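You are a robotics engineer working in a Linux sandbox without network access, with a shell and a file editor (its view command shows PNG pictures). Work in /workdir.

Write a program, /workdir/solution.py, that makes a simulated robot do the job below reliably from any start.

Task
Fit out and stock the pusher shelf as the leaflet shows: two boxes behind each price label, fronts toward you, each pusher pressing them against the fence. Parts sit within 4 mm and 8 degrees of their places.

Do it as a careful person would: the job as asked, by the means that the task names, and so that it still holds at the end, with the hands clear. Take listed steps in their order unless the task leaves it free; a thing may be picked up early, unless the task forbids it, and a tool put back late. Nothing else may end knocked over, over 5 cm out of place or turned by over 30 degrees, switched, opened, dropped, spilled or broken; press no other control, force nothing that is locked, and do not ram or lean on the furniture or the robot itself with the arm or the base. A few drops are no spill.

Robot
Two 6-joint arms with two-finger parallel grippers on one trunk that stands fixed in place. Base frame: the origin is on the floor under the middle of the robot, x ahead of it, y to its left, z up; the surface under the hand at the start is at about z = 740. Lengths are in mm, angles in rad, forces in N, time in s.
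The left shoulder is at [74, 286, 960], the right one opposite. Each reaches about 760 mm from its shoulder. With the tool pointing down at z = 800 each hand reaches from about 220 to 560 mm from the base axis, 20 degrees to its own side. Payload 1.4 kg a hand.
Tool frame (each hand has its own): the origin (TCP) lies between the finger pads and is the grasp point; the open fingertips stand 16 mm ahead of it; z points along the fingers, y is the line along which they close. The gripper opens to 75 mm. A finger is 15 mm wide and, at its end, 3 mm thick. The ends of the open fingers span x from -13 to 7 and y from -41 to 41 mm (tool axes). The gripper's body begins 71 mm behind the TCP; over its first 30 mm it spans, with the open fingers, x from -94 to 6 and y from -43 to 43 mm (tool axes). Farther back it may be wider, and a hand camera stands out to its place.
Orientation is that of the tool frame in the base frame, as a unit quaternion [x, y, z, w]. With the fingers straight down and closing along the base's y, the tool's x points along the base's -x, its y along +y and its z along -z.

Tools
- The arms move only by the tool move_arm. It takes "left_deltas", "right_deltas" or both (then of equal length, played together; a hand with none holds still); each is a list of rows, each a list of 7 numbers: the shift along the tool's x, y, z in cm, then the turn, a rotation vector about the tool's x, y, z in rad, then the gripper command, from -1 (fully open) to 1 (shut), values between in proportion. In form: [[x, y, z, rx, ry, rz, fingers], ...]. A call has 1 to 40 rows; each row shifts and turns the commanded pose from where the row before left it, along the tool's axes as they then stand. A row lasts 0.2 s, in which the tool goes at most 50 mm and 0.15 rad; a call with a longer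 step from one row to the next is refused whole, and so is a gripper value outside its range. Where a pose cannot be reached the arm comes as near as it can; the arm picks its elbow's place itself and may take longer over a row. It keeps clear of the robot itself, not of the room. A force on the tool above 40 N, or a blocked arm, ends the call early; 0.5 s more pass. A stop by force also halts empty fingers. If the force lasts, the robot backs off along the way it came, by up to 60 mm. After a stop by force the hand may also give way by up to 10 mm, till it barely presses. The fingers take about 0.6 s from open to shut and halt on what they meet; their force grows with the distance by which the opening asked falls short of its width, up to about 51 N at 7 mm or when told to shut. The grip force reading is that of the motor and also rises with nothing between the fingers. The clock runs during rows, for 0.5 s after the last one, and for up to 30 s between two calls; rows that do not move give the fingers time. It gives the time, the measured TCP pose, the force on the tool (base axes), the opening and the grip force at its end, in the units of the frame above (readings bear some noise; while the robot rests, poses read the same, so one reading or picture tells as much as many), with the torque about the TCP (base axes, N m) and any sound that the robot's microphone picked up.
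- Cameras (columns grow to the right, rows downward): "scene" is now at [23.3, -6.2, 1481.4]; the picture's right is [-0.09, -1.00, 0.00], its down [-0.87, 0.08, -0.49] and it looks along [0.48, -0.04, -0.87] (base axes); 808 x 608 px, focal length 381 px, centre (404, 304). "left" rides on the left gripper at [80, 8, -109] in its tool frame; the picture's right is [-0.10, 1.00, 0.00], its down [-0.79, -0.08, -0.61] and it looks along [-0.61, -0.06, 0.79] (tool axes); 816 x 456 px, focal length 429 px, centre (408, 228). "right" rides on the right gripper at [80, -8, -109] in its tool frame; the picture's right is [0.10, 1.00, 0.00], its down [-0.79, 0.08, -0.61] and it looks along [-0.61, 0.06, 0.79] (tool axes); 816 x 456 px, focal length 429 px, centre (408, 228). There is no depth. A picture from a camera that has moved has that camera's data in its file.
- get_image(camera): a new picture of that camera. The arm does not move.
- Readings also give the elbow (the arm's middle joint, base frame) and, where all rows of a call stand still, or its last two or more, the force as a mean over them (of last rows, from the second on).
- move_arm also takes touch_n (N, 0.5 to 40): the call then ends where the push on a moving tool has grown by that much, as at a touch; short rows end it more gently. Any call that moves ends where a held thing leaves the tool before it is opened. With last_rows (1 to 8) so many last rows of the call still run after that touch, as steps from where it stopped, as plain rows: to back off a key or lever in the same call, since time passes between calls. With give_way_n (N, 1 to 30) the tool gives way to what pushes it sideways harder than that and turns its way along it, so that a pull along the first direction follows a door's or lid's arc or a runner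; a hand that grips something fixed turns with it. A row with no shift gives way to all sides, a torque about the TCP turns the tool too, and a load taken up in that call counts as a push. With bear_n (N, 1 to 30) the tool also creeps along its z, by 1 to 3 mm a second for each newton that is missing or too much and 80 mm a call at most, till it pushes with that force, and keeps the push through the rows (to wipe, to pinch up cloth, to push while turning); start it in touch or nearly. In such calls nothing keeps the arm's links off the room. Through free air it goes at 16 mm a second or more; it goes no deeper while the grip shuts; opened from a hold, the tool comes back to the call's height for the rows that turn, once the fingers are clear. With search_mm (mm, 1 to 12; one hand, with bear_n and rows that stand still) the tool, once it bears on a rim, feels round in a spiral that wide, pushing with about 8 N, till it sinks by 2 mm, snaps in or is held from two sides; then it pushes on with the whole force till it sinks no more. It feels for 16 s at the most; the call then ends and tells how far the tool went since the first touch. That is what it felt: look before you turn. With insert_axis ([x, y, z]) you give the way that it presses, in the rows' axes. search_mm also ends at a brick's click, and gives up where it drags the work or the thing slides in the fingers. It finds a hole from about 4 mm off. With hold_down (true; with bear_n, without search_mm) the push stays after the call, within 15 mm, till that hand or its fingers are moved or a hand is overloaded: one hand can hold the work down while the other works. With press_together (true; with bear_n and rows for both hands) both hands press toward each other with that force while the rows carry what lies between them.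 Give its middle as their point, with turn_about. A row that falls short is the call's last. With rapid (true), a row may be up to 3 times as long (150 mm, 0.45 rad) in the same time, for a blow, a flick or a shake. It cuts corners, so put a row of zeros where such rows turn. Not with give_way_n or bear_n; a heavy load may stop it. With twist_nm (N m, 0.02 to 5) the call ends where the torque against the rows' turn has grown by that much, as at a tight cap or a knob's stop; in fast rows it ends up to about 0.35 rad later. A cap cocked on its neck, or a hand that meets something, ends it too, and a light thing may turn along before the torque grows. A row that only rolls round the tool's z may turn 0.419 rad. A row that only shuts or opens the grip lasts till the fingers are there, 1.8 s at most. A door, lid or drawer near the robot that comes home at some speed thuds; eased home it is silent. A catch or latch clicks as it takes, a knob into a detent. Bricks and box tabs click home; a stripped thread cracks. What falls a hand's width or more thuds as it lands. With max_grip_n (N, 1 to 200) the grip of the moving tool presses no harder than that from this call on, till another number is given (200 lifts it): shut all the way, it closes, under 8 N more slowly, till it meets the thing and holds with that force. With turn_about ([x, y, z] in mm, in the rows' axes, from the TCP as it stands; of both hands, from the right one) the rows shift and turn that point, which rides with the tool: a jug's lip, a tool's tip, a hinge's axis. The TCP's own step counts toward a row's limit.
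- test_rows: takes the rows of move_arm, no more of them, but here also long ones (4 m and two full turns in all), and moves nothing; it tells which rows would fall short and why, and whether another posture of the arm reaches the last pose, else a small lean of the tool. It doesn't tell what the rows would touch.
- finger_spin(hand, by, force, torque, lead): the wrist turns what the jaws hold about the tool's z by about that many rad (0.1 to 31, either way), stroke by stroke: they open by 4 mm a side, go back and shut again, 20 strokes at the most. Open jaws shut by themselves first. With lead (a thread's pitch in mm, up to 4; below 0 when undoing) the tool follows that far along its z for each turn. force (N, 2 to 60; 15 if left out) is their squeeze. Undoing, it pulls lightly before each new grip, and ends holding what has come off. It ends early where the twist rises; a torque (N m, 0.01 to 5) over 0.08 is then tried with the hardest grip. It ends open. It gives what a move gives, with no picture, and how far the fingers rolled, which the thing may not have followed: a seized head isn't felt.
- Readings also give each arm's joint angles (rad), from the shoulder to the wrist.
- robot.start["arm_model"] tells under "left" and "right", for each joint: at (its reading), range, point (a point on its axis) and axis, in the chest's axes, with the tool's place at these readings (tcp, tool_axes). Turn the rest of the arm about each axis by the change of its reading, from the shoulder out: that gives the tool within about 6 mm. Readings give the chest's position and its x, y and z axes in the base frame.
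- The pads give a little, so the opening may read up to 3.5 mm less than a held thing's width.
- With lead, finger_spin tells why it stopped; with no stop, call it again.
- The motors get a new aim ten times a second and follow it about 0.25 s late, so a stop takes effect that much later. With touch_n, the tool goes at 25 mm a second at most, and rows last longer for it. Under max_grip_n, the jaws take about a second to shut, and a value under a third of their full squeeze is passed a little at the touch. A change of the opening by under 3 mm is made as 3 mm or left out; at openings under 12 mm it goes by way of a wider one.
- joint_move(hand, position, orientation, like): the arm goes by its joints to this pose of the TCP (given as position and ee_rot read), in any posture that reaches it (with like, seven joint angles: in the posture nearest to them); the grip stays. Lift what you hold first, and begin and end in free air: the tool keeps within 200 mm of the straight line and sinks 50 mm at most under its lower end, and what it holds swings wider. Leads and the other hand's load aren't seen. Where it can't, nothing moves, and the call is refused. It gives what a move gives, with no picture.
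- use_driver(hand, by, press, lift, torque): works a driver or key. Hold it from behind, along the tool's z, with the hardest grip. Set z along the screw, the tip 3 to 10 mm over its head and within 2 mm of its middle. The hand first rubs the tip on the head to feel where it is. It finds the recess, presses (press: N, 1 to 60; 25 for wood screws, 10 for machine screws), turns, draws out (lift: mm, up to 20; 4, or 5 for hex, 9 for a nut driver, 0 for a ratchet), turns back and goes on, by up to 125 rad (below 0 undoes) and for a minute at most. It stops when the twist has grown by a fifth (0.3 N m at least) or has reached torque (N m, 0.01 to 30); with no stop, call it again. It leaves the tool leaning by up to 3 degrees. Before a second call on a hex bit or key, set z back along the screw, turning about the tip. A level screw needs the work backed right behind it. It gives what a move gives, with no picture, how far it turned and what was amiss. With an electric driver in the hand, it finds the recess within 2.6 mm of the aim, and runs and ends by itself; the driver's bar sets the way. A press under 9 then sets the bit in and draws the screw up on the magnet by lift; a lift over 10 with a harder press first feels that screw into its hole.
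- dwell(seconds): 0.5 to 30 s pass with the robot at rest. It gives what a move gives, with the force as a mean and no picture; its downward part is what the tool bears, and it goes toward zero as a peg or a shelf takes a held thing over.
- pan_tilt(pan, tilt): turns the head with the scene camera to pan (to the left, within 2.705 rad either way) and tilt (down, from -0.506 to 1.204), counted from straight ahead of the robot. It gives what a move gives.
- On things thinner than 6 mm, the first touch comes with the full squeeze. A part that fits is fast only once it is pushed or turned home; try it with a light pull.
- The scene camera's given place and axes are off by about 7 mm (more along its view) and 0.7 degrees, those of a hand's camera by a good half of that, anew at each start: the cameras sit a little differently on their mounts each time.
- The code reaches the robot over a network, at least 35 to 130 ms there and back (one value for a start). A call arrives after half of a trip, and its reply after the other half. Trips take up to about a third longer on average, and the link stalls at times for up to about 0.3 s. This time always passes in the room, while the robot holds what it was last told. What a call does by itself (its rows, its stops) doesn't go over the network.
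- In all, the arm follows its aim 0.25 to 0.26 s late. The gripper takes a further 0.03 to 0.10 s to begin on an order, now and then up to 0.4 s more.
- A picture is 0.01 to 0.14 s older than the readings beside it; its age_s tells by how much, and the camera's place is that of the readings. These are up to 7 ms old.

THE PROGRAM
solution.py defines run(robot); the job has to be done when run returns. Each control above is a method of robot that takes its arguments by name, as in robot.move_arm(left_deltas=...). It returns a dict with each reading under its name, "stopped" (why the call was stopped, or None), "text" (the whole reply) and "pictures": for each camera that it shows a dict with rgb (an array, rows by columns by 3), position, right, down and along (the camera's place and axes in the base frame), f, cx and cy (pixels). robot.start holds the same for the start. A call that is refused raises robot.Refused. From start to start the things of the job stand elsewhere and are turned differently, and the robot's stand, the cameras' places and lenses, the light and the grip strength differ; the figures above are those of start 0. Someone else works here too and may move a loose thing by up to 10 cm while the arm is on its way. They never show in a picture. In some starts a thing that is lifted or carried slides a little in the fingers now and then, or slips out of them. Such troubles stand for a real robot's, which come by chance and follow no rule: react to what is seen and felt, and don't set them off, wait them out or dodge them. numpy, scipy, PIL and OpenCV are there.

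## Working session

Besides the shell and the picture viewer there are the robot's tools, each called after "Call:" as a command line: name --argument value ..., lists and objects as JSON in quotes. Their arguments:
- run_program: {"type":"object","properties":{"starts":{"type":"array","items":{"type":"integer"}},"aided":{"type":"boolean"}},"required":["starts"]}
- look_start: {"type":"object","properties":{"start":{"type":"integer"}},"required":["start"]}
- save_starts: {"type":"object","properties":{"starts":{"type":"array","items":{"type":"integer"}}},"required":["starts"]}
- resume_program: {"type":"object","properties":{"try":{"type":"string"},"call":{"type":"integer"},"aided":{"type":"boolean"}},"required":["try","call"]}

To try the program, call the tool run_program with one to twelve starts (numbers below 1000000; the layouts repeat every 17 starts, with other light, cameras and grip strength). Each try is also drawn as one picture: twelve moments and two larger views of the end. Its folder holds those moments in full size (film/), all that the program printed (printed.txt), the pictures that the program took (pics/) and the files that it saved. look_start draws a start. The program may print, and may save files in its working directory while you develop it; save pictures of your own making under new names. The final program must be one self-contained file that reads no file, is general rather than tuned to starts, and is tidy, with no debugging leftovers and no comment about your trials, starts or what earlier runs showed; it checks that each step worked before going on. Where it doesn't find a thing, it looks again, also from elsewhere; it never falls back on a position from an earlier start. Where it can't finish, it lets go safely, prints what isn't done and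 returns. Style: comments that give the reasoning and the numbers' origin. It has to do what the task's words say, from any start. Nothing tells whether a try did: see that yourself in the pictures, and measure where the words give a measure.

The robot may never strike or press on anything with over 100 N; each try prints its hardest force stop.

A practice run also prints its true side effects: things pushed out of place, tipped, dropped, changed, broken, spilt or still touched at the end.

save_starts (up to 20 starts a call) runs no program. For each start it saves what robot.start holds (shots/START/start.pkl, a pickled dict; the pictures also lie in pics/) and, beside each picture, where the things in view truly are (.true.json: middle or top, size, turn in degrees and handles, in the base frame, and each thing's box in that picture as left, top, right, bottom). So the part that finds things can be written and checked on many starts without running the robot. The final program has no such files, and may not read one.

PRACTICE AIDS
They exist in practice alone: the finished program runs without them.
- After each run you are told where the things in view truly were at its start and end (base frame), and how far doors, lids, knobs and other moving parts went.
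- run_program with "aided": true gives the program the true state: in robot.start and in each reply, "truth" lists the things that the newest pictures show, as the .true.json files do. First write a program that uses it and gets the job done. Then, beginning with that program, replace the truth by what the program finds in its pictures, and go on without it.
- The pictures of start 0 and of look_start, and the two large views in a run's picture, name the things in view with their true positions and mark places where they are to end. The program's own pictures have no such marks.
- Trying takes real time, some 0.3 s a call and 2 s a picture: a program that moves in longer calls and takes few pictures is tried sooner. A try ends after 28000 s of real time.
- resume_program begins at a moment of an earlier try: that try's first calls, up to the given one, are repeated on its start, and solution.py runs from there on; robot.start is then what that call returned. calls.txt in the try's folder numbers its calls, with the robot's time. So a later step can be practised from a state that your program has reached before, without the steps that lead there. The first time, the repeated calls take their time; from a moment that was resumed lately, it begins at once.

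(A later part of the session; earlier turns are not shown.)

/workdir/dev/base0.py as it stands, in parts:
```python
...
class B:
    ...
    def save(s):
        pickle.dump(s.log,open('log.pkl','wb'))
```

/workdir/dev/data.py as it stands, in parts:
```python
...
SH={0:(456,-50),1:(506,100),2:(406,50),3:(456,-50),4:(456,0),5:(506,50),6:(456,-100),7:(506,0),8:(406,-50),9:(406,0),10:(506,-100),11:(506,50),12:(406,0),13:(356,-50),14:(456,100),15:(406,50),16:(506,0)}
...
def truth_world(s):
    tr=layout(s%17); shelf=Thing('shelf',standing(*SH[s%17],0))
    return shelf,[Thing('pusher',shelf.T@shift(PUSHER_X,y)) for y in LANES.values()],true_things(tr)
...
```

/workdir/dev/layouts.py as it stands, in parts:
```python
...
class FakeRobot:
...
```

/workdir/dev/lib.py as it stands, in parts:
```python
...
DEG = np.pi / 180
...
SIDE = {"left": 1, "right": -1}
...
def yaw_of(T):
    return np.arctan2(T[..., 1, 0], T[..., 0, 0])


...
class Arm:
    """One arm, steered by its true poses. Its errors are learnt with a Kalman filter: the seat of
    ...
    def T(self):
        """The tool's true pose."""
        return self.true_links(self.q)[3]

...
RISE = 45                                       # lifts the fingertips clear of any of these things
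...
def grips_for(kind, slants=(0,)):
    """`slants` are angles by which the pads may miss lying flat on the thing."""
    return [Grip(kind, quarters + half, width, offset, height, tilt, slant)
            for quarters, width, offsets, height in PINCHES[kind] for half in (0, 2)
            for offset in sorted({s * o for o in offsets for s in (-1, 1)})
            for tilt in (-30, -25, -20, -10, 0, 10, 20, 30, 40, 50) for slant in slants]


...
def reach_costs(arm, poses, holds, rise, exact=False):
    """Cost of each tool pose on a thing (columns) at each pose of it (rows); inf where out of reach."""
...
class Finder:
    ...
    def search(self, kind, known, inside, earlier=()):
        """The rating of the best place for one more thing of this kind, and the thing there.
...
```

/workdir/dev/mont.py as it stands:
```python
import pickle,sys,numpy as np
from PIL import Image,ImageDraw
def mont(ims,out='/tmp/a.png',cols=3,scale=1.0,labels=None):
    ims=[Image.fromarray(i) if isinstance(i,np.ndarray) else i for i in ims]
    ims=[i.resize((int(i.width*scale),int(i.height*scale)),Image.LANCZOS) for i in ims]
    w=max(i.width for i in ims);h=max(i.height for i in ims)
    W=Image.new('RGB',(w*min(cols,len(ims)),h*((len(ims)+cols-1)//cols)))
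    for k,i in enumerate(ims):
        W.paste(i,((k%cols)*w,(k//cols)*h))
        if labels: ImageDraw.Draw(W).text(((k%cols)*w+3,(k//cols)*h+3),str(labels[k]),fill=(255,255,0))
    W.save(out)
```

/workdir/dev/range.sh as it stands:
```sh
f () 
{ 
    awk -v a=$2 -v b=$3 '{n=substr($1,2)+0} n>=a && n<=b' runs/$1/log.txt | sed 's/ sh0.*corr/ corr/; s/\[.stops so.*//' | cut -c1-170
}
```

View /tmp/a.png

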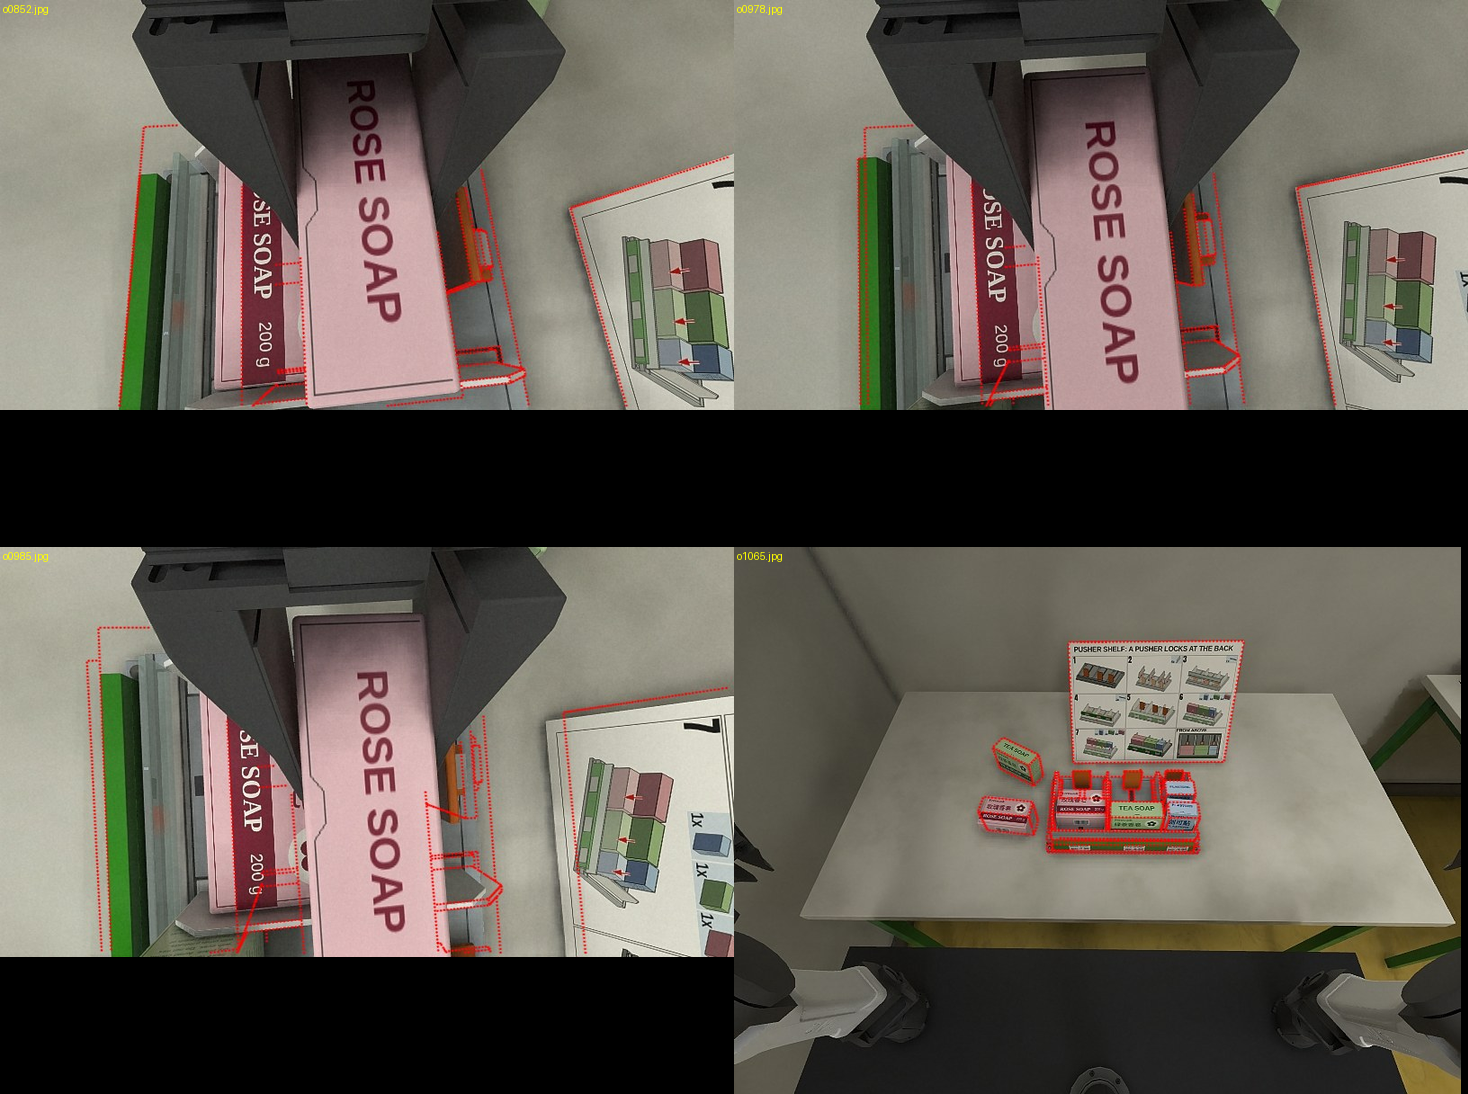

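```bash
cd /workdir; . dev/range.sh; grep -h "SAID\|TILTED" runs/022_start45/log.txt | cut -c1-150; cat runs/022_start45/printed.txt | cut -c1-150; grep "STEP\|leg" runs/022_start45/log.txt | tail -22 | cut -c1-150
```

```text
[598 938]    SAID stopped in row 4 (left hand): the held thing left the tool; the commanded pose is now the measured one ['stopped in row 4 (left hand
[887 1311]    SAID stopped in row 3 (left hand): the force on the tool passed its limit at 40 N (the readings are from after the stop); the commanded 
[1002 1455]    SAID stopped in row 1 (left hand): the force on the tool passed its limit at 40 N (the readings are from after the stop); the commanded
front rose box: the rose is not where it was
front rose box: the rose has slipped out of the fingers
back tea box: stopped in row 3 (left hand): the force on the tool passed its limit at 40 N (the readings are from after the stop); the commanded pose 
back tea box: the tea box did not find its way in
back tea box: stopped in row 1 (left hand): the force on the tool passed its limit at 40 N (the readings are from after the stop); the commanded pose 
The shelf is fitted out and stocked.
real 1633 cpu 386 calls 1127
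[583 917] leg left rose [ 363.5  316.6  740.    -0.     0.  -106.6] [  0.   0.  66. 180.   0.  -0.] 0 goal [510.1 153.  762.   -0.    0.  -90.8]
[607 950] STEP front rose box
[607 950] leg left rose [ 361.9  323.6  740.     0.    -0.  -102.7] [ 15.   0.  66. 180.   0. 180.] 0 goal [510.1 153.  762.   -0.    0.  -90.8]
[654 1010] STEP front tea box
[654 1010] leg left tea [453.8 326.2 740.    0.    0.  -75.5] [-15.   0.  66. 180.  20. 180.] 0 goal [508.4  27.  762.   -0.    0.  -90.8]
[701 1073] STEP back plaster box
[701 1073] leg left plaster [366.3 481.  740.    0.    0.  -61. ] [  0.   0.  74. 180.   0.  -0.] 0 relay [360.6  -0.6 740.    0.    0.  135. ]
[733 1118] STEP back plaster box
[733 1118] leg right plaster [363.   -1.8 740.   -0.   -0.  135.2] [  0.   0.  74. 180. -30. 180.] 0 goal [575.7 -73.9 763.7   5.    0.  -90.8]
[781 1185] STEP back rose box
[781 1185] leg left rose [531.7 388.5 740.    0.    0.  -96.8] [  0.   0.  66. 180. -10.  -0.] 0 goal [574.9 152.2 762.   -0.    0.  -90.8]
[831 1243] STEP back tea box
[831 1243] leg left tea [666.1 318.5 740.   -0.   -0.  -13.7] [-42.   0.  66. 180.  30. 180.] 0 goal [578.9  26.1 763.8   5.    0.  -90.8]
[915 1347] STEP back tea box
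[915 1347] leg left tea [674.2 322.6 740.   -0.    0.  -14.3] [-15.   0.  66. 180.  30. 180.] 0 goal [588.6  26.  765.6  10.    0.  -90.8]
[998 1448] STEP back tea box
[998 1448] leg left tea [660.4 332.3 740.   -0.    0.  -14. ] [  0.   0.  66. 180.  30. 180.] 0 goal [587.3  26.  765.6  10.    0.  -90.8]
[1012 1469] STEP back tea box
[1012 1469] leg left tea [661.6 333.8 740.   -0.   -0.  -14. ] [-30.   0.  66. 180.  30. 180.] 0 goal [587.8  26.  765.6  10.    0.  -90.8]
[1062 1529] STEP release the rose pusher
[1086 1564] STEP release the tea pusher
[1107 1591] STEP release the plaster pusher
```

```bash
cd /workdir; . dev/range.sh; f 022_start45 583 607; echo ....; f 022_start45 845 890;  echo ....; f 022_start45 930 1012
```

```text
[583 917]   look l corr [-0.22  0.04  0.72  0.06 -0.02  0.09] true-est [ 0.9 -0.1 -0. ] dyaw -0.2 tilt 0 (est 0) w=75.0
[583 917] STEP front rose box
[583 917] leg left rose [ 363.5  316.6  740.    -0.     0.  -106.6] [  0.   0.  66. 180.   0.  -0.] 0 goal [510.1 153.  762.   -0.    0.  -90.8]
[586 925]    RESTING 0.5
[588 926]   look l corr [ 0.05  0.05 -0.15 -0.01  0.1   0.02] true-est [-1.8  0.6  0. ] dyaw 0.3 tilt 0 (est 0) w=67.8
[591 928]   look l corr [ 0.63  0.03 -0.05 -0.06  0.03 -0.03] true-est [-3.1  0.5  0. ] dyaw 0.3 tilt 0 (est 0) w=67.8
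[593 931]    at grip [ 0.22  0.15 -0.29 -0.15  0.14  0.02] 0.61
[596 934]    bias opening 41.8
[598 938]    SAID stopped in row 4 (left hand): the held thing left the tool; the commanded pose is now the measured one ['stopped in row 4 (left hand): the held thing le
[604 944] survey: pushers [np.float64(134.5), np.float64(134.5), np.float64(134.5)] missing []
[607 950]   look l corr [ 0.74  0.11 -0.16 -0.11  0.19 -0.17] true-est [ 0.4  1.  -0. ] dyaw -0.0 tilt 0 (est 0) w=19.9
[607 950] STEP front rose box
[607 950] leg left rose [ 361.9  323.6  740.     0.    -0.  -102.7] [ 15.   0.  66. 180.   0. 180.] 0 goal [510.1 153.  762.   -0.    0.  -90.8]
....
[847 1266]    RESTING 5.5
[848 1267]    RESTING 2.9
[851 1270]    RESTING 0.5
[853 1271]    slide [-1.05  0.01  3.76] 6.94 0.82
[853 1271]   look l corr [0. 0. 0. 0. 0. 0.] true-est [-8.1 -5.8 -2. ] dyaw -0.3 tilt 6 (est 6) w=41.8
[856 1275]    slide [-1.75 -0.26  7.5 ] 7.07 0.78
[856 1275]   look l corr [ 0.16 -0.51 -0.11  0.09  0.08 -0.01] true-est [-6.2 -4.2  0.8] dyaw 0.4 tilt 5 (est 6) w=41.8
[858 1278]    RESTING 2.9
[860 1279]    slide [-3.15 -6.41  7.76] 6.49 0.51
[860 1279]   look l corr [-0.27 -0.82 -0.23  0.05  0.02 -0.01] true-est [-4.1 -0.6 -9.9] dyaw 0.4 tilt 10 (est 5) w=41.8
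[865 1285]    slide [-5.35 -0.23 27.52] 40.59 0.58
[865 1285]   look l corr [-0.14  0.26 -0.49 -0.08  0.03  0.08] true-est [-4.5  1.   2.5] dyaw 0.1 tilt 10 (est 12) w=42.0
[865 1285] peck -8 0 [ 2.47 10.7  55.39  4.42 10.71 34.13]
[872 1293]    slide [-1.77 -1.28 20.66] 11.16 0.36
[872 1293]   look l pu0.48/53 pu0.37/20 pl0.80/30 ro0.72/63 te0.38/87 ro0.50/122 corr [ 0.11  0.28  0.05 -0.03  0.08 -0.03] true-est [-7.3  3.1  1.7] dyaw 1.0 tilt 14 (es
[872 1293] peck -13 0 [-17.09  19.51  51.43 -13.64  18.07  79.51]
[879 1300]    slide [-4.89 -9.39  3.59] 41.36 0.27
[879 1300]   look l pu0.55/78 pu0.78/37 di0.74/16 pl0.74/25 ro0.41/74 te0.36/103 ro0.19/112 corr [ 0.27  0.17 -0.02  0.03 -0.02 -0.03] true-est [-5.8  2.3 -2.4] dyaw 0.0 
[879 1300] peck -18 0 [-19.14   3.66  44.1  -17.83   3.06  61.47]
[884 1306]    slide [-4.66  0.34 31.61] 20.09 0.56
[884 1306]   look l pu0.75/71 pu0.74/42 di0.68/16 pl0.84/37 ro0.52/83 te0.32/109 ro0.54/70 corr [-0.02  0.07 -0.22 -0.02 -0.05  0.05] true-est [-4.   2.   5.3] dyaw -0.3 
[884 1306] levelled [-4.48  4.45 58.94 -3.06  3.44 40.66]
[887 1311]    SAID stopped in row 3 (left hand): the force on the tool passed its limit at 40 N (the readings are from after the stop); the commanded pose is now the meas
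....
[931 1366]    bias opening 41.8
[934 1372]    RESTING 0.9
[937 1374]    RESTING 0.6
[939 1375]    slide [1.36 3.68 4.83] 11.14 0.81
[939 1375]   look l corr [-0.35  0.45 -0.46 -0.05 -0.08  0.  ] true-est [-10.8  -3.6  -0.5] dyaw 0.0 tilt 12 (est 12) w=41.8
[941 1378]    RESTING 2.7
[943 1379]    slide [-2.56 -2.73 13.55] 17.83 0.5
[943 1379]   look l corr [ 0.37  0.05  0.    0.02 -0.02 -0.  ] true-est [-8.2 -1.7 -5.8] dyaw 0.7 tilt 16 (est 13) w=41.8
[945 1382]    RESTING 1.0
[947 1383]    slide [-0.65  3.78 38.11] 43.75 0.4
[947 1383]   look l pu0.69/26 di0.44/23 pl0.52/40 te0.47/144 corr [ 0.1  -0.41  0.07  0.07 -0.07 -0.03] true-est [-6.1  0.3  4.9] dyaw -2.0 tilt 18 (est 25) w=41.8
[952 1390]    slide [ -2.49  12.33 -36.78] 119.82 0.18
[952 1390]   look l ro0.14/36 corr [0. 0. 0. 0. 0. 0.] true-est [-15.3   0.1   8.5] dyaw 5.1 tilt 18 (est 16) w=42.0
[952 1390] peck -8 0 [-18.17  16.03  56.76 -16.49  13.09  75.62]
[959 1399]    slide [12.57 -8.53 38.24] 18.27 0.09
[959 1399]   look l ro0.06/37 corr [0. 0. 0. 0. 0. 0.] true-est [-19.4   1.2   7.5] dyaw 6.1 tilt 21 (est 15) w=41.8
[959 1399] peck -13 0 [-14.28  15.34  55.4  -12.87  14.11  73.03]
[966 1406]    slide [10.92 -6.34 38.94] 16.71 0.08
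[966 1406]   look l ro0.02/32 corr [0. 0. 0. 0. 0. 0.] true-est [-22.1   2.6   6.9] dyaw 5.3 tilt 21 (est 14) w=41.8
[966 1406] peck -18 0 [-18.69  13.82  53.9  -17.37  14.19  71.26]
[973 1413]    slide [ 8.45 -6.78 37.83] 14.09 0.11
[973 1413]   look l ro0.01/34 corr [0. 0. 0. 0. 0. 0.] true-est [-23.5   2.5   6.4] dyaw 5.7 tilt 21 (est 14) w=41.8
[973 1413] peck -23 0 [-24.22  13.07  52.54 -22.81  12.84  70.46]
[982 1425]    slide [ 5.74 -5.62 33.54] 13.64 0.11
[982 1425]   look l di0.82/49 corr [0. 0. 0. 0. 0. 0.] true-est [-19.9  -1.2  -6.1] dyaw -0.1 tilt 24 (est 1) w=41.8
[994 1442]    found tea 0.48 False
[994 1442]   OFF tea front tea box true-est [ 5.8 -2.3  4.6] dyaw 0.1 tilt 0 (est 0)
[994 1442]   OFF rose back rose box true-est [-1.4 -7.6  1.9] dyaw 2.1 tilt 0 (est 2)
[994 1442] survey: pushers [np.float64(134.5), np.float64(134.5), np.float64(134.5)] missing []
[996 1447]    RESTING 2.6
[998 1448]   look l te0.57/167 corr [-0.45  0.03  0.02  0.01 -0.21  0.02] true-est [-0.5 -4.5 -0. ] dyaw 0.2 tilt 0 (est 0) w=49.8
[998 1448] STEP back tea box
[998 1448] leg left tea [660.4 332.3 740.   -0.    0.  -14. ] [  0.   0.  66. 180.  30. 180.] 0 goal [587.3  26.  765.6  10.    0.  -90.8]
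[1001 1455]    RESTING 10.0
[1002 1455]    SAID stopped in row 1 (left hand): the force on the tool passed its limit at 40 N (the readings are from after the stop); the commanded pose is now the mea
[1008 1462]   OFF tea front tea box true-est [ 5.8 -2.6  4.5] dyaw 0.2 tilt 0 (est 1)
[1008 1462]   OFF rose back rose box true-est [-1.1 -5.2  2.5] dyaw 2.1 tilt 0 (est 4)
[1008 1462] survey: pushers [np.float64(134.5), np.float64(134.5), np.float64(134.5)] missing []
[1010 1468]    RESTING 1.1
[1012 1469]   look l te0.54/180 corr [-0.44 -0.1  -0.19  0.01 -0.2   0.01] true-est [-1.4 -6.3  0. ] dyaw 0.2 tilt 0 (est 0) w=74.8
[1012 1469] STEP back tea box
[1012 1469] leg left tea [661.6 333.8 740.   -0.   -0.  -14. ] [-30.   0.  66. 180.  30. 180.] 0 goal [587.8  26.  765.6  10.    0.  -90.8]
```

```bash
cd /workdir; . dev/range.sh; ls dev; grep "survey: push" runs/022_start42/log.txt | tail -4 | cut -c1-150; ls runs/022_start42/ | grep '^s0' | tail -3; grep -n "STEP\|leg" runs/022_start50/log.txt | tail -14 | cut -c1-170
```

```text
aided.py
ba.py
ba1.py
ba2.py
ba3.py
ba4.py
ba5.py
ba6.py
bak.sh
base0.py
base1.py
build.sh
collect.py
data.py
dbg.py
e1.py
e2.py
e3.py
e4.py
e5.py
ed.py
findtest.py
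heldtest.py
inhand0.py
ins.py
kin.py
layouts.py
lib.py
log.py
looks.py
mont.py
pics.sh
plan.py
range.sh
reltest.py
seat0.py
sidetest.py
slides.sh
vis0.py
zoom.py
[544 881] survey: pushers [np.float64(118.0), np.float64(119.0), np.float64(0.0)] missing []
[578 932] survey: pushers [np.float64(118.0), np.float64(119.0), np.float64(0.0)] missing []
[611 980] survey: pushers [np.float64(118.0), np.float64(119.0), np.float64(0.0)] missing []
[646 1029] survey: pushers [np.float64(118.0), np.float64(119.0), np.float64(0.0)] missing []
s0578.pkl
s0611.pkl
s0646.pkl
339:[759 1124] leg left tea [721.1 286.1 740.   -0.   -0.   86.8] [  0.    0.   85.2 180.   10.   -0. ] 35 relay [ 394.   185.6  740.     0.     0.  -112.5]
350:[783 1158] STEP back tea box
354:[790 1167] STEP back tea box
355:[790 1167] leg left tea [743.8 286.5 740.   -0.   -0.   85.4] [-15.   0.  88. 180.  20. 180.] -40 relay [372.  105.6 740.    0.    0.  -90. ]
362:[805 1190] STEP back tea box
365:[811 1199] STEP back tea box
366:[811 1199] leg left tea [744.  286.4 740.   -0.   -0.   85.3] [-30.   0.  88. 180.  10.  -0.] 40 relay [ 394.   185.6  740.     0.     0.  -112.5]
373:[826 1225] STEP back tea box
377:[833 1234] STEP back tea box
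378:[833 1234] leg left tea [744.3 286.6 740.   -0.   -0.   85.2] [-42.   0.  88. 180.  10.  -0.] 40 relay [ 394.   185.6  740.     0.     0.  -112.5]
385:[847 1259] STEP back tea box
386:[847 1259] leg left tea [745.  286.5 740.   -0.   -0.   84.8] [-30.   0.  88. 180.  20. 180.] -40 relay [372.  105.6 740.    0.    0.  -90. ]
394:[862 1283] STEP back tea box
395:[862 1283] leg left tea [745.  286.4 740.   -0.   -0.   85.1] [-15.   0.  88. 180.  20. 180.] -40 relay [372.  105.6 740.    0.    0.  -90. ]
```

```bash
cd /workdir; . dev/range.sh; f 022_start42 470 546; python3 - <<'E'
from PIL import Image
import glob
f=sorted(glob.glob('/workdir/runs/022_start42/pics/*scene*.png'),key=lambda p:int(p.split('/')[-1].split('_')[0]))[-1]
a=Image.open(f).convert('RGB'); b=Image.open('/workdir/runs/022_start42/o0646.jpg')
box=(250,170,560,350)
o=Image.new('RGB',(930,1080)); o.paste(a.crop(box).resize((930,540),Image.BICUBIC),(0,0)); o.paste(b.crop(box).resize((930,540),Image.BICUBIC),(0,540)); o.save('/tmp/a.png')
E
```

```text
[471 772]   look l corr [ 0.12  0.39  0.61 -0.01 -0.03  0.02]  w=0.0
[473 775] shove left [-1.57  1.3  -0.16] [-4.7  5.5 -0.2]
[478 783]   OFF rose None true-est [-13.    2.6   0. ] dyaw -0.6 tilt 0 (est 0)
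[478 783]   OFF rose None true-est [ 0.7 13.5  0. ] dyaw -0.1 tilt 0 (est 0)
[478 783]   OFF tea None true-est [-13.8   5.8   0. ] dyaw 1.2 tilt 0 (est 0)
[478 783]   OFF tea None true-est [-0.8 14.2  0. ] dyaw 0.0 tilt 0 (est 0)
[478 783]   OFF plaster None true-est [ 3.5 14.   0. ] dyaw -0.5 tilt 0 (est 0)
[478 783]   OFF plaster None true-est [-7.  13.2  0. ] dyaw -0.2 tilt 0 (est 0)
[478 783] survey: pushers [np.float64(118.0), np.float64(119.0), np.float64(0.0)] missing []
[480 790]    RESTING 0.7
[482 791]   look l corr [-0.   -0.04 -0.09  0.03  0.06 -0.16] true-est [ 0.8 -0.   0. ] dyaw -0.1 tilt 0 (est 0) w=0.0
[485 795]   look l corr [-0.25 -0.72 -0.37  0.07 -0.06 -0.04] true-est [1.  0.6 0. ] dyaw 0.3 tilt 0 (est 0) w=0.0
[488 798]   look l corr [ 0.66 -0.2   0.14 -0.06 -0.01  0.1 ] true-est [-0.7  1.1  0. ] dyaw 0.1 tilt 0 (est 0) w=0.0
[491 803]   look l corr [-0.13  0.61 -0.2  -0.06 -0.06  0.11] true-est [0.6 0.5 0. ] dyaw 0.3 tilt 0 (est 0) w=0.0
[493 808]    RESTING 1.4
[495 809]   look l corr [ 0.17  0.37 -0.08 -0.06  0.06  0.02] true-est [-0.3  0.4  0. ] dyaw 0.6 tilt 0 (est 0) w=0.0
[498 813]   look l corr [ 0.55 -0.5  -0.07  0.09  0.06 -0.07] true-est [-1.6 -0.1  0. ] dyaw -0.5 tilt 0 (est 0) w=0.0
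[498 813] STEP lock the rose pusher
[501 820]    RESTING 1.2
[503 820]   look l corr [ 0.18  0.59  0.47 -0.06  0.01 -0.02]  w=0.0
[507 825] shove left [-1.19 -0.05  2.59] [-5.8  6.2  0.3]
[512 833]   OFF rose None true-est [-13.    2.9   0. ] dyaw -0.6 tilt 0 (est 0)
[512 833]   OFF rose None true-est [ 0.9 13.5  0. ] dyaw -0.2 tilt 0 (est 0)
[512 833]   OFF tea None true-est [-13.7   5.9   0. ] dyaw 1.3 tilt 0 (est 0)
[512 833]   OFF tea None true-est [-0.7 14.1  0. ] dyaw 0.0 tilt 0 (est 0)
[512 833]   OFF plaster None true-est [ 3.5 13.8  0. ] dyaw -0.1 tilt 0 (est 0)
[512 833]   OFF plaster None true-est [-6.9 13.   0. ] dyaw 0.9 tilt 0 (est 0)
[512 833] survey: pushers [np.float64(118.0), np.float64(119.0), np.float64(0.0)] missing []
[515 839]   look l corr [-0.09 -0.28 -0.03  0.05  0.04 -0.17] true-est [0.4 0.1 0. ] dyaw -0.2 tilt 0 (est 0) w=0.0
[517 843]    RESTING 0.8
[519 844]   look l corr [ 0.24 -0.35 -0.02  0.07 -0.08 -0.12] true-est [ 1.5 -0.2  0. ] dyaw 0.7 tilt 0 (est 0) w=0.0
[521 847]    RESTING 0.5
[523 848]   look l corr [-0.43 -0.22 -0.3   0.04 -0.06  0.02] true-est [0.3 0.9 0. ] dyaw 0.2 tilt 0 (est 0) w=0.0
[526 853]   look l corr [ 0.35  0.48 -0.08  0.    0.    0.08] true-est [0.8 0.5 0. ] dyaw 0.3 tilt 0 (est 0) w=0.0
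[529 857]   look l corr [ 0.2  -0.13 -0.21 -0.01  0.07  0.11] true-est [-0.1  0.1  0. ] dyaw 0.6 tilt 0 (est 0) w=0.0
[532 862]   look l corr [ 0.15  0.12 -0.09  0.01 -0.   -0.  ] true-est [-1.4  0.3  0. ] dyaw -0.5 tilt 0 (est 0) w=0.0
[532 862] STEP lock the rose pusher
[535 869]    RESTING 0.5
[537 870]   look l corr [-0.11  0.02  0.6   0.02 -0.07 -0.02]  w=0.0
[539 873] shove left [-0.11  0.39  0.12] [-8.3  8.5  0. ]
[544 881]   OFF rose None true-est [-12.7   3.1   0. ] dyaw -0.6 tilt 0 (est 0)
[544 881]   OFF rose None true-est [ 1.  13.1  0. ] dyaw 0.1 tilt 0 (est 0)
[544 881]   OFF tea None true-est [-13.8   5.8   0. ] dyaw 1.1 tilt 0 (est 0)
[544 881]   OFF tea None true-est [-0.5 13.7  0. ] dyaw 0.1 tilt 0 (est 0)
[544 881]   OFF plaster None true-est [ 3.9 13.2  0. ] dyaw -0.3 tilt 0 (est 0)
[544 881]   OFF plaster None true-est [-7.  12.6  0. ] dyaw 1.8 tilt 0 (est 0)
[544 881] survey: pushers [np.float64(118.0), np.float64(119.0), np.float64(0.0)] missing []
[546 888]    RESTING 0.5
```

View /tmp/a.png

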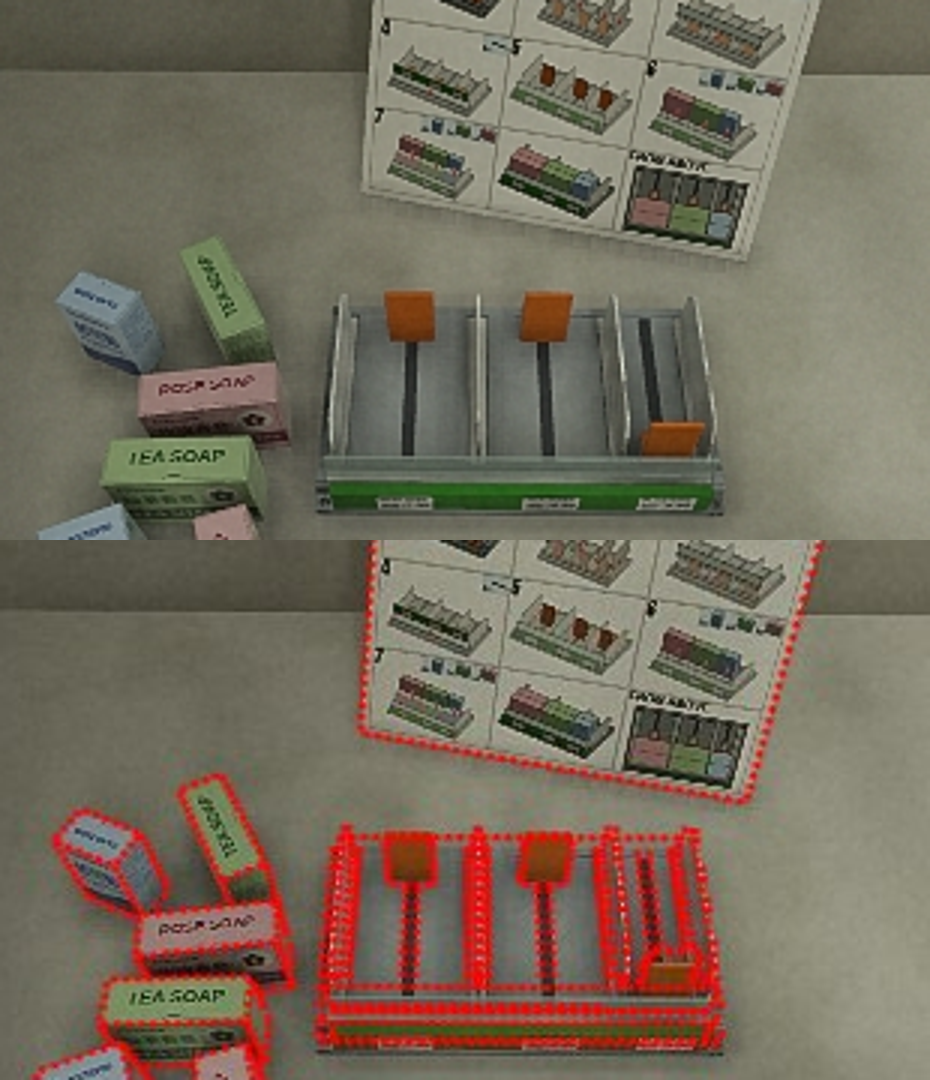

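```bash
cd /workdir; . dev/range.sh; grep "leg .* tea" runs/022_start50/log.txt | head -4 | cut -c1-170; f 022_start50 725 790; cat runs/022_start50/printed.txt | cut -c1-120 | uniq -c
```

```text
[553 852] leg left tea [460.  281.9 740.    0.    0.   65.3] [-15.   0.  66. 180.  30. 180.] 0 goal [519.8 -27.8 763.8   5.    0.  -90.2]
[731 1089] leg left tea [715.  284.2 740.   -0.   -0.   86.1] [  0.    0.   85.2 180.   10.  180. ] -35 relay [372.  145.6 740.    0.    0.  -90. ]
[759 1124] leg left tea [721.1 286.1 740.   -0.   -0.   86.8] [  0.    0.   85.2 180.   10.   -0. ] 35 relay [ 394.   185.6  740.     0.     0.  -112.5]
[790 1167] leg left tea [743.8 286.5 740.   -0.   -0.   85.4] [-15.   0.  88. 180.  20. 180.] -40 relay [372.  105.6 740.    0.    0.  -90. ]
[728 1084]   look l corr [-0.06  0.19  0.03  0.04  0.05  0.03] true-est [-2.2  0.7  0.8] dyaw 0.1 tilt 0 (est 0) w=49.7
[728 1084] placed (np.float64(0.643761319477756), np.int64(126)) [ 0.28 20.37 -0.8  -0.22 -0.03  0.86]
[731 1089]   OFF tea front tea box true-est [-5.   0.2  1.1] dyaw 0.3 tilt 0 (est 0)
[731 1089] survey: pushers [np.float64(134.5), np.float64(134.5), np.float64(134.5)] missing []
[731 1089] STEP back tea box
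[731 1089] leg left tea [715.  284.2 740.   -0.   -0.   86.1] [  0.    0.   85.2 180.   10.  180. ] -35 relay [372.  145.6 740.    0.    0.  -90. ]
[734 1098]    RESTING 0.8
[736 1099]   look l te0.53/125 corr [ 0.05 -0.53 -0.57  0.03  0.02 -0.01] true-est [-1.7  0.   0. ] dyaw 0.2 tilt 0 (est 0) w=74.9
[738 1101]    RESTING 3.5
[740 1102]   look l te0.58/152 corr [ 0.07 -0.3  -0.3   0.04  0.02 -0.02] true-est [-3.3  0.7  0. ] dyaw 0.3 tilt 0 (est 0) w=74.9
[747 1108]    at grip [-1.44 -4.89 -1.58  0.69  0.27 -0.55] 0.17
[755 1118]   OFF tea front tea box true-est [-5.   0.2  1.1] dyaw 0.3 tilt 0 (est 0)
[755 1118] survey: pushers [np.float64(134.5), np.float64(134.5), np.float64(134.5)] missing []
[757 1124]    RESTING 1.2
[759 1124]   look l corr [-1.1  -0.51 -0.13 -0.08 -0.08  0.03] true-est [-0.6 -0.1  0. ] dyaw -0.0 tilt 0 (est 0) w=74.9
[759 1124] STEP back tea box
[759 1124] leg left tea [721.1 286.1 740.   -0.   -0.   86.8] [  0.    0.   85.2 180.   10.   -0. ] 35 relay [ 394.   185.6  740.     0.     0.  -112.5]
[763 1132]   look l corr [-0.15 -0.24 -0.06  0.14 -0.04 -0.04] true-est [-2.5 -1.2  0. ] dyaw -0.3 tilt 0 (est 0) w=74.9
[765 1134]    RESTING 1.5
[769 1138]   look l te0.53/167 corr [ 0.28  0.3  -0.4  -0.02 -0.02  0.02] true-est [-1.9 -1.1  0. ] dyaw -0.4 tilt 0 (est 0) w=74.9
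[773 1143]    SAID stopped in row 2 (left hand): the arm was blocked (hand on something outside); the commanded pose is now the measured one ['stopped in row 2 (left hand
[773 1143]    at grip [  0.22 -58.46  22.65   8.83  -1.26  -2.64] 0.13
[779 1151]    found tea 0.49 False
[779 1151]   OFF tea front tea box true-est [-5.   0.1  1.1] dyaw 0.3 tilt 0 (est 0)
[779 1151] survey: pushers [np.float64(134.5), np.float64(134.5), np.float64(134.5)] missing []
[781 1157]    RESTING 0.7
[783 1158]   look l corr [-0.52 -0.72  0.04 -0.04  0.02  0.04] true-est [ 0.2 -0.2  0. ] dyaw 0.5 tilt 0 (est 0) w=74.9
[783 1158] STEP back tea box
[788 1166]    RESTING 0.9
[790 1167]   OFF tea front tea box true-est [-5.   0.1  1. ] dyaw 0.3 tilt 0 (est 0)
[790 1167] survey: pushers [np.float64(134.5), np.float64(134.5), np.float64(134.5)] missing []
[790 1167] STEP back tea box
[790 1167] leg left tea [743.8 286.5 740.   -0.   -0.   85.4] [-15.   0.  88. 180.  20. 180.] -40 relay [372.  105.6 740.    0.    0.  -90. ]
      2 back tea box: the fingers met something
      1 back tea box: none is within reach
      1 back tea box: no clear way for the hand
      1 back tea box: none is within reach
      1 back tea box: no clear way for the hand
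      1 back tea box: none is within reach
      3 back tea box: no clear way for the hand
      1 Not done: back tea box, release the rose pusher, release the tea pusher, release the plaster pusher
      1 real 1419 cpu 319 calls 875
```

```bash
cd /workdir; cat dev/layouts.py | head -30; cat dev/data.py | head -70; wc -l dev/plan.py; python3 - <<'E'
import json,glob
import numpy as np
for run in ('022_start42','022_start45'):
    fs=sorted(glob.glob(f'/workdir/runs/{run}/pics/*scene*.json'),key=lambda p:int(p.split('/')[-1].split('_')[0]))
    fs=[f for f in fs if 'true' not in f]
    for f in fs[1:4]+fs[-2:]:
        d=json.load(open(f)); print({k:d[k] for k in d if k in('position','along','right')})
E
```

```text
import json,pickle
def layout(s):
    th={}
    for c in ['scene','left','right']:
        for t in json.load(open(f'/workdir/shots/{s}/pics/000_{c}.true.json'))['things']:
            th[(t['name'],tuple(t['centre']))]=t
    return list(th.values())
class FakeRobot:
    def __init__(s,n): s.start=pickle.load(open(f'/workdir/shots/{n}/start.pkl','rb'))
import sys,pickle,glob,json,re
sys.path.insert(0,'/workdir/dev')
exec(open('/workdir/dev/lib.py').read()+open('/workdir/dev/dbg.py').read())
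from layouts import *
from mont import mont
SH={0:(456,-50),1:(506,100),2:(406,50),3:(456,-50),4:(456,0),5:(506,50),6:(456,-100),7:(506,0),8:(406,-50),9:(406,0),10:(506,-100),11:(506,50),12:(406,0),13:(356,-50),14:(456,100),15:(406,50),16:(506,0)}
def note(*a): pass
def picture(path):
    d=json.load(open(path[:-4]+'.json')); d['rgb']=np.array(Image.open(path).convert('RGB')); return d
def sets():
    for d in sorted(glob.glob('/workdir/runs/*')):
        if int(d.split('/')[-1][:3])<12: continue
        f=sorted(glob.glob(d+'/pics/*_scene.png'),key=lambda p:int(p.split('/')[-1].split('_')[0]))
        if len(f)>1:
            s=int(d.split('start')[1]); yield s,d,picture(f[1])
def truth_world(s):
    tr=layout(s%17); shelf=Thing('shelf',standing(*SH[s%17],0))
    return shelf,[Thing('pusher',shelf.T@shift(PUSHER_X,y)) for y in LANES.values()],true_things(tr)
def load_world(path):
    d=pickle.load(open(path,'rb')); w=World.__new__(World)
    w.shelf,w.leaflet,w.ground=Thing('shelf',d['shelf']),Thing('leaflet',d['leaflet']),d['ground']
    w.pushers={k:Thing('pusher',T) for k,T in d['pushers'].items()}; w.parts=[]
    for kind,T,home,fk in d['parts']:
        t=Thing(kind,T); t.home,t.inspected=home,fk; w.parts.append(t)
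    return w,d
def surveys(run):
    """(call, state file, picture file) of each survey of a run"""
    return [(int(s[-8:-4]),s,p) for s,p in zip(sorted(glob.glob(run+'/s[0-9]*.pkl')),sorted(glob.glob(run+'/pics/*_scene.png'),key=lambda p:int(p.split('/')[-1].split('_')[0]))[1:])]

class Replay:
    def __init__(s,n): s.start=FakeRobot(n).start; s.pic=None
    def get_image(s,camera): return {'pictures':{camera:s.pic}}
def load_arms(d,n):
    r=Replay(n%17); arms=[Arm(r,k) for k in SIDE]
    for a,st in zip(arms,d['arms']): a.__dict__.update({k:v for k,v in st.items() if k!='mishaps'})
    return r,arms
34 dev/plan.py
{'position': [28.0, 0.0, 1485.9], 'right': [0.0007, -1.0, 0.0], 'along': [0.5404, 0.0004, -0.8414]}
{'position': [28.0, 0.0, 1485.9], 'right': [0.0007, -1.0, 0.0], 'along': [0.5404, 0.0004, -0.8414]}
{'position': [28.0, 0.0, 1485.9], 'right': [0.0007, -1.0, 0.0], 'along': [0.5404, 0.0004, -0.8414]}
{'position': [28.0, 0.0, 1485.9], 'right': [0.0007, -1.0, 0.0], 'along': [0.5404, 0.0004, -0.8414]}
{'position': [28.0, 0.0, 1485.9], 'right': [0.0007, -1.0, 0.0], 'along': [0.5404, 0.0004, -0.8414]}
{'position': [28.1, 0.0, 1486.0], 'right': [0.0007, -1.0, 0.0], 'along': [0.5411, 0.0004, -0.841]}
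{'position': [28.1, 0.0, 1486.0], 'right': [0.0007, -1.0, 0.0], 'along': [0.5411, 0.0004, -0.841]}
{'position': [28.1, 0.0, 1486.0], 'right': [0.0007, -1.0, 0.0], 'along': [0.5411, 0.0004, -0.841]}
{'position': [28.1, 0.0, 1486.0], 'right': [0.0007, -1.0, 0.0], 'along': [0.5411, 0.0004, -0.841]}
{'position': [28.1, 0.0, 1486.0], 'right': [0.0007, -1.0, 0.0], 'along': [0.5411, 0.0004, -0.841]}
```

```bash
cd /workdir; cat dev/build.sh; cat dev/plan.py | head -40; cat > dev/far.py <<'E'
exec(open('/workdir/dev/data.py').read())
for n in range(17):
    shelf,pushers,parts=truth_world(n)
    arms=[Arm(FakeRobot(n),k) for k in SIDE]
    out=[]
    for t in parts:
        G=grips_for(t.kind)
        best={}
        for a in arms:
            c=reach_costs(a,t.T[None],[g.take for g in G],RISE)[0]
            room=a.room(t.T@np.array([g.take for g in G]))
            for g,ci,r in zip(G,c,room):
                o=abs(round(g.T[0,3])) if abs(g.T[1,3])<1 else 0
                if np.isfinite(ci): best[o]=max(best.get(o,0),r)
        if best.get(0,0)<0.3: out.append(f"{t.kind} {t.T[0,3]:.0f},{t.T[1,3]:.0f} yaw {yaw_of(t.T)/DEG:.0f} "+str({k:round(float(v),2) for k,v in sorted(best.items())[:5]}))
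    print(n,SH[n],len(parts),*out,sep=' | ')
E
OMP_NUM_THREADS=1 python3 dev/far.py
```

```text
#!/bin/bash
# usage: build.sh [extra files]  -> solution.py ; always refreshes dev/lib.py
cd /workdir
cat src/[a-z]_*.py > dev/lib.py
if [ -n "$1" ]; then cat dev/lib.py dev/dbg.py "$@" > solution.py; else cp dev/lib.py solution.py; fi
python3 -m py_compile solution.py && rm -rf __pycache__
import sys,pickle,time
sys.path.insert(0,'/workdir/dev')
exec(open('/workdir/dev/lib.py').read()+open('/workdir/dev/dbg.py').read())
from layouts import *
def desc(g):
    return f"s{g.T[0,3]:.0f} t{np.degrees(np.arcsin(g.T[2,0]*-1)):.0f}{'W' if g.width==66 else ''}{f' sl{g.slant}' if g.slant else ''}"
for s in map(int,sys.argv[1:]):
    tr=layout(s); r=FakeRobot(s); arms=[Arm(r,n) for n in SIDE]
    T=true_shelf(tr); shelf=Thing('shelf',T if T is not None else standing(506,0,0)); ps=[Thing('pusher',shelf.T@shift(PUSHER_X,y)) for y in LANES.values()]
    lf=true_leaflet(tr,shelf); loose=true_things(tr); done=[]
    ground=np.vstack([put(t.T,t.shape.corners)[:,:2] for t in loose+[shelf]])
    out=[]; t0=time.time()
    def bring(kind,goals,key):
        for t in sorted([t for t in loose if t.kind==kind],key=key):
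            msg=kind[:2]+':'
            for leg in range(4):
                others=solids_of([shelf]+ps+done+[u for u in loose if u is not t])+STAND+solids_of([lf])
                P=Planner(arms,t,others,ground); w=P.first_leg(goals)
                if w is None:
                    msg+=f'NONE(takes {len(P.ways(grips_for(kind)))} gives {len(P.ways(grips_for(kind),goals))} at {t.T[:2,3].round()})'; break
                arm,g,stop=w; t.T=stop.T; msg+=arm.name[0].upper()+desc(g)+(f' c{stop.cost:.1f}' if stop.cost>1.5 else '')+('' if stop in goals else f'>{show(stop.T)[[0,1,5]].round().astype(int)}>')
                if stop in goals: break
            out.append(msg); t.T=goals[0].T; loose.remove(t); done.append(t); return t
    for y in POCKET_YS: bring('divider',seat_goals(shelf,'divider',y),lambda t:-t.T[1,3])
    for k in('fence','strip'): bring(k,seat_goals(shelf,k),lambda t:0)
    def shove(p,d):
        w=Planner(arms,p,solids_of([shelf,lf]+done+loose+[u for u in ps if u is not p])+STAND,ground).shove(d); p.T=p.T@shift(d)
        out.append('pu:'+(w[0].name[0].upper()+f'{(inv(p.T@shift(-d))@w[1])[:3,3].round()} {show(w[1]@DOWN)[3:].round()}' if w else 'NONE'))
    for p in ps: shove(p,134.5)
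    for row in(0,1):
        for k in('plaster','rose','tea'):
            bring(k,lane_goals(shelf,k,-17.4+row*(3+2*SHAPES[k].high[1])),lambda t:t.T[0,3])
    for p in ps: shove(p,-20)
    print(s,shelf.T[:2,3],round(time.time()-t0),' | '.join(out[:6]+out[9:15]),flush=True)
0 | (456, -50) | 12 | tea 641,254 yaw 92 {}
1 | (506, 100) | 12 | tea 662,416 yaw -60 {}
2 | (406, 50) | 12
3 | (456, -50) | 12 | tea 657,222 yaw -121 {}
4 | (456, 0) | 12 | tea 601,355 yaw -77 {}
5 | (506, 50) | 12 | tea 670,322 yaw -82 {}
6 | (456, -100) | 12 | tea 596,205 yaw 68 {}
7 | (506, 0) | 12 | tea 709,312 yaw -117 {}
8 | (406, -50) | 12
9 | (406, 0) | 12 | tea 600,311 yaw -75 {0: 0.18, 15: 0.2, 30: 0.22, 42: 0.23}
10 | (506, -100) | 12 | tea 651,233 yaw 94 {}
11 | (506, 50) | 12
12 | (406, 0) | 12
13 | (356, -50) | 12
14 | (456, 100) | 12 | tea 663,441 yaw 104 {}
15 | (406, 50) | 12
16 | (506, 0) | 12 | tea 715,287 yaw 87 {}
```

```bash
cd /workdir; cat > dev/slants.py <<'E'
import re,glob,sys
for f in sorted(glob.glob('/workdir/runs/0*/log.txt')):
    run=f.split('/')[-2]
    if run[:3]<sys.argv[1]: continue
    L=open(f).read().split('\n')
    for i,l in enumerate(L):
        m=re.search(r'leg \w+ \w+ (\[.*?\]) (\[.*?\]) (-?\d+) (relay|goal)',l)
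        if m and int(m.group(3)):
            out=[]
            for k in L[i+1:i+40]:
                if ' leg ' in k: out.append('NEXT '+re.sub(r'\s+',' ',k)[k.index('leg'):][:60]); break
                if 'at grip' in k: out.append('miss '+' '.join(k.split('[')[2].split()[:3]))
                if 'bias' in k: out.append('w'+k.split()[-1])
                if 'SAID' in k: out.append(k.split('):')[1][:25] if '):' in k else 'said')
                if 'TILTED' in k: out.append('TILTED')
            print(run,' '.join(m.group(1)[1:-1].split()[i] for i in(0,1,5)),'sl',m.group(3),'|',' | '.join(out))
E
python3 dev/slants.py 017 | cut -c1-210 | head -50
```

```text
019_start17 639.7 263.5 92.6 sl -15 | w42.0 | NEXT leg right tea [ 324.8 73.8 740. 0. 0. -112. ] [ 0. 0. 66. 18
019_start18 648.4 418.5 -60.1 sl -15 | NEXT leg left tea [707.8 439. 740. 0. -0. -68.2] [ 0. 0. 85.2 180
019_start18 707.8 439. -68.2 sl -35 | w47.5 | NEXT leg left tea [369.6 370.1 740. 0. -0. -90.3] [-15. 0. 66. 18
020_start35 669.2 413.2 -60.7 sl -15 | NEXT leg left tea [669.3 412.6 740. 0. -0. -61.6] [-15. 0. 74.2 1
020_start35 669.3 412.6 -61.6 sl -15 | NEXT leg left tea [668.7 412.6 740. 0. -0. -61.5] [-15. 0. 74.2 1
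020_start35 668.7 412.6 -61.5 sl -15 | NEXT leg left tea [668.5 413. 740. 0. 0. -60.5] [-15. 0. 74.2 180
020_start35 668.5 413. -60.5 sl -15 | NEXT leg left tea [668.9 412.5 740. 0. -0. -61.9] [ 0. 0. 74.2 18
020_start35 668.9 412.5 -61.9 sl -15 | w42.8 | NEXT leg left tea [365.2 203.6 740. 0. 0. -90.7] [ 0. 0. 66. 180.
020_start37 646.5 221.6 -121.2 sl 10 | w42.4 | NEXT leg right tea [ 316.1 176.4 740. 0. -0. -112.7] [ 30. -0. 66
020_start38 606.1 348.3 -77.7 sl 10 | NEXT leg left tea [606.4 348.4 740. 0. 0. -77.7] [ 0. 0. 71.5 180
020_start38 606.4 348.4 -77.7 sl 10 | w42.8 | NEXT leg right tea [335.4 115.2 740. -0. -0. -90.6] [ 30. -0. 66.
021_start44 656.3 236.2 94.6 sl 20 | miss 0.39 0.22 -0.4 | w42.5 | NEXT leg right tea [390.1 -75.8 736.1 0. 0.2 112.4] [ 0. 0. 66. 1
021_start48 678.7 432.4 103.9 sl -20 | miss 0.04 4.63 5.12 | NEXT leg left tea [679. 431.4 740. -0. -0. 103.6] [ 0. 0. 77. 180
021_start48 679. 431.4 103.6 sl 20 | miss -1.6 -0.55 -2.05 | w45.8 | NEXT leg left tea [428.4 411.9 739.9 -0.4 -0.3 135. ] [-15. 0. 66
021_start52 668.2 417.7 -60.4 sl -15 | miss 0.48 -2.44 -2.5 | w42.5 | NEXT leg left tea [374.2 208.8 736.2 -0. -0. -90.1] [-15. 0. 66. 
021_start58 714.7 294.3 -118. sl 15 | miss 0.39 1.17 -0.11 | w42.5 | NEXT leg right tea [ 393.3 182.7 734. 0.3 -0. -112.5] [ 15. -0. 6
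022_start50 715. 284.2 86.1 sl -35 | miss -1.44 -4.89 -1.58 | NEXT leg left tea [721.1 286.1 740. -0. -0. 86.8] [ 0. 0. 85.2 18
022_start50 721.1 286.1 86.8 sl 35 |  the arm was blocked (han | miss 0.22 -58.46 22.65 | NEXT leg left tea [743.8 286.5 740. -0. -0. 85.4] [-15. 0. 88. 18
022_start50 743.8 286.5 85.4 sl -40 | NEXT leg left tea [744. 286.4 740. -0. -0. 85.3] [-30. 0. 88. 180
022_start50 744. 286.4 85.3 sl 40 | NEXT leg left tea [744.3 286.6 740. -0. -0. 85.2] [-42. 0. 88. 18
022_start50 744.3 286.6 85.2 sl 40 | NEXT leg left tea [745. 286.5 740. -0. -0. 84.8] [-30. 0. 88. 180
022_start50 745. 286.5 84.8 sl -40 | NEXT leg left tea [745. 286.4 740. -0. -0. 85.1] [-15. 0. 88. 180
022_start50 745. 286.4 85.1 sl -40 | 
022_start52 670.2 415.7 -61. sl -15 | miss 1.88 -1.21 -2.88 | w42.0 | w42.0 | TILTED | NEXT leg left tea [393.8 328. 740. -0. -0. -67.5] [ 0. 0. 66. 180
022_start56 673.4 334.4 -81. sl -20 | miss 0.59 0.65 0.27 | w42.2 | w42.2 | NEXT leg left tea [392.8 385.9 740. 0. 0. -90.1] [ 0. 0. 66. 180.
022_start58 714.7 295.5 -117.9 sl 15 | miss 0.98 0.57 -0.44 | w42.0 | w42.0 | NEXT leg right tea [ 391.6 182.6 740. 0. 0. -112.6] [ 15. -0. 66.
```

```bash
cd /workdir; . dev/range.sh; grep "STEP price\|leg .* strip\|STEP lock the rose" runs/022_start52/log.txt | cut -c1-170; cat runs/022_start52/printed.txt | cut -c1-120 | uniq -c; grep -h "TILTED" runs/022_start52/log.txt | cut -c1-190 | head -3
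```

```text
[320 558] STEP price strip
[320 558] leg left strip [340.7  14.3 740.    0.    0.   87.2] [-15.   0.  30. 180.  10.  -0.] 0 goal [472.3 100.2 750.    0.   -0.  -90. ]
[367 634] STEP lock the rose pusher
      1 price strip: the strip is not to be seen in its seat
     10 release the tea pusher: the pusher is out of reach
      1 Not done: release the tea pusher, release the plaster pusher
      1 real 1415 cpu 319 calls 826
[367 634] TILTED {'name': 'price strip', 'centre': [423.0, 96.0, 745.0], 'size': [328.0, 11.0, 30.0], 'yaw': -90.0, 'tilt': 90, 'foot_top_z': [740.0, 751.0]}
[382 662] TILTED {'name': 'price strip', 'centre': [423.0, 96.0, 745.0], 'size': [328.0, 11.0, 30.0], 'yaw': -90.0, 'tilt': 90, 'foot_top_z': [740.0, 751.0]}
[398 693] TILTED {'name': 'price strip', 'centre': [423.0, 96.0, 745.0], 'size': [328.0, 11.0, 30.0], 'yaw': -90.0, 'tilt': 90, 'foot_top_z': [740.0, 751.0]}
```

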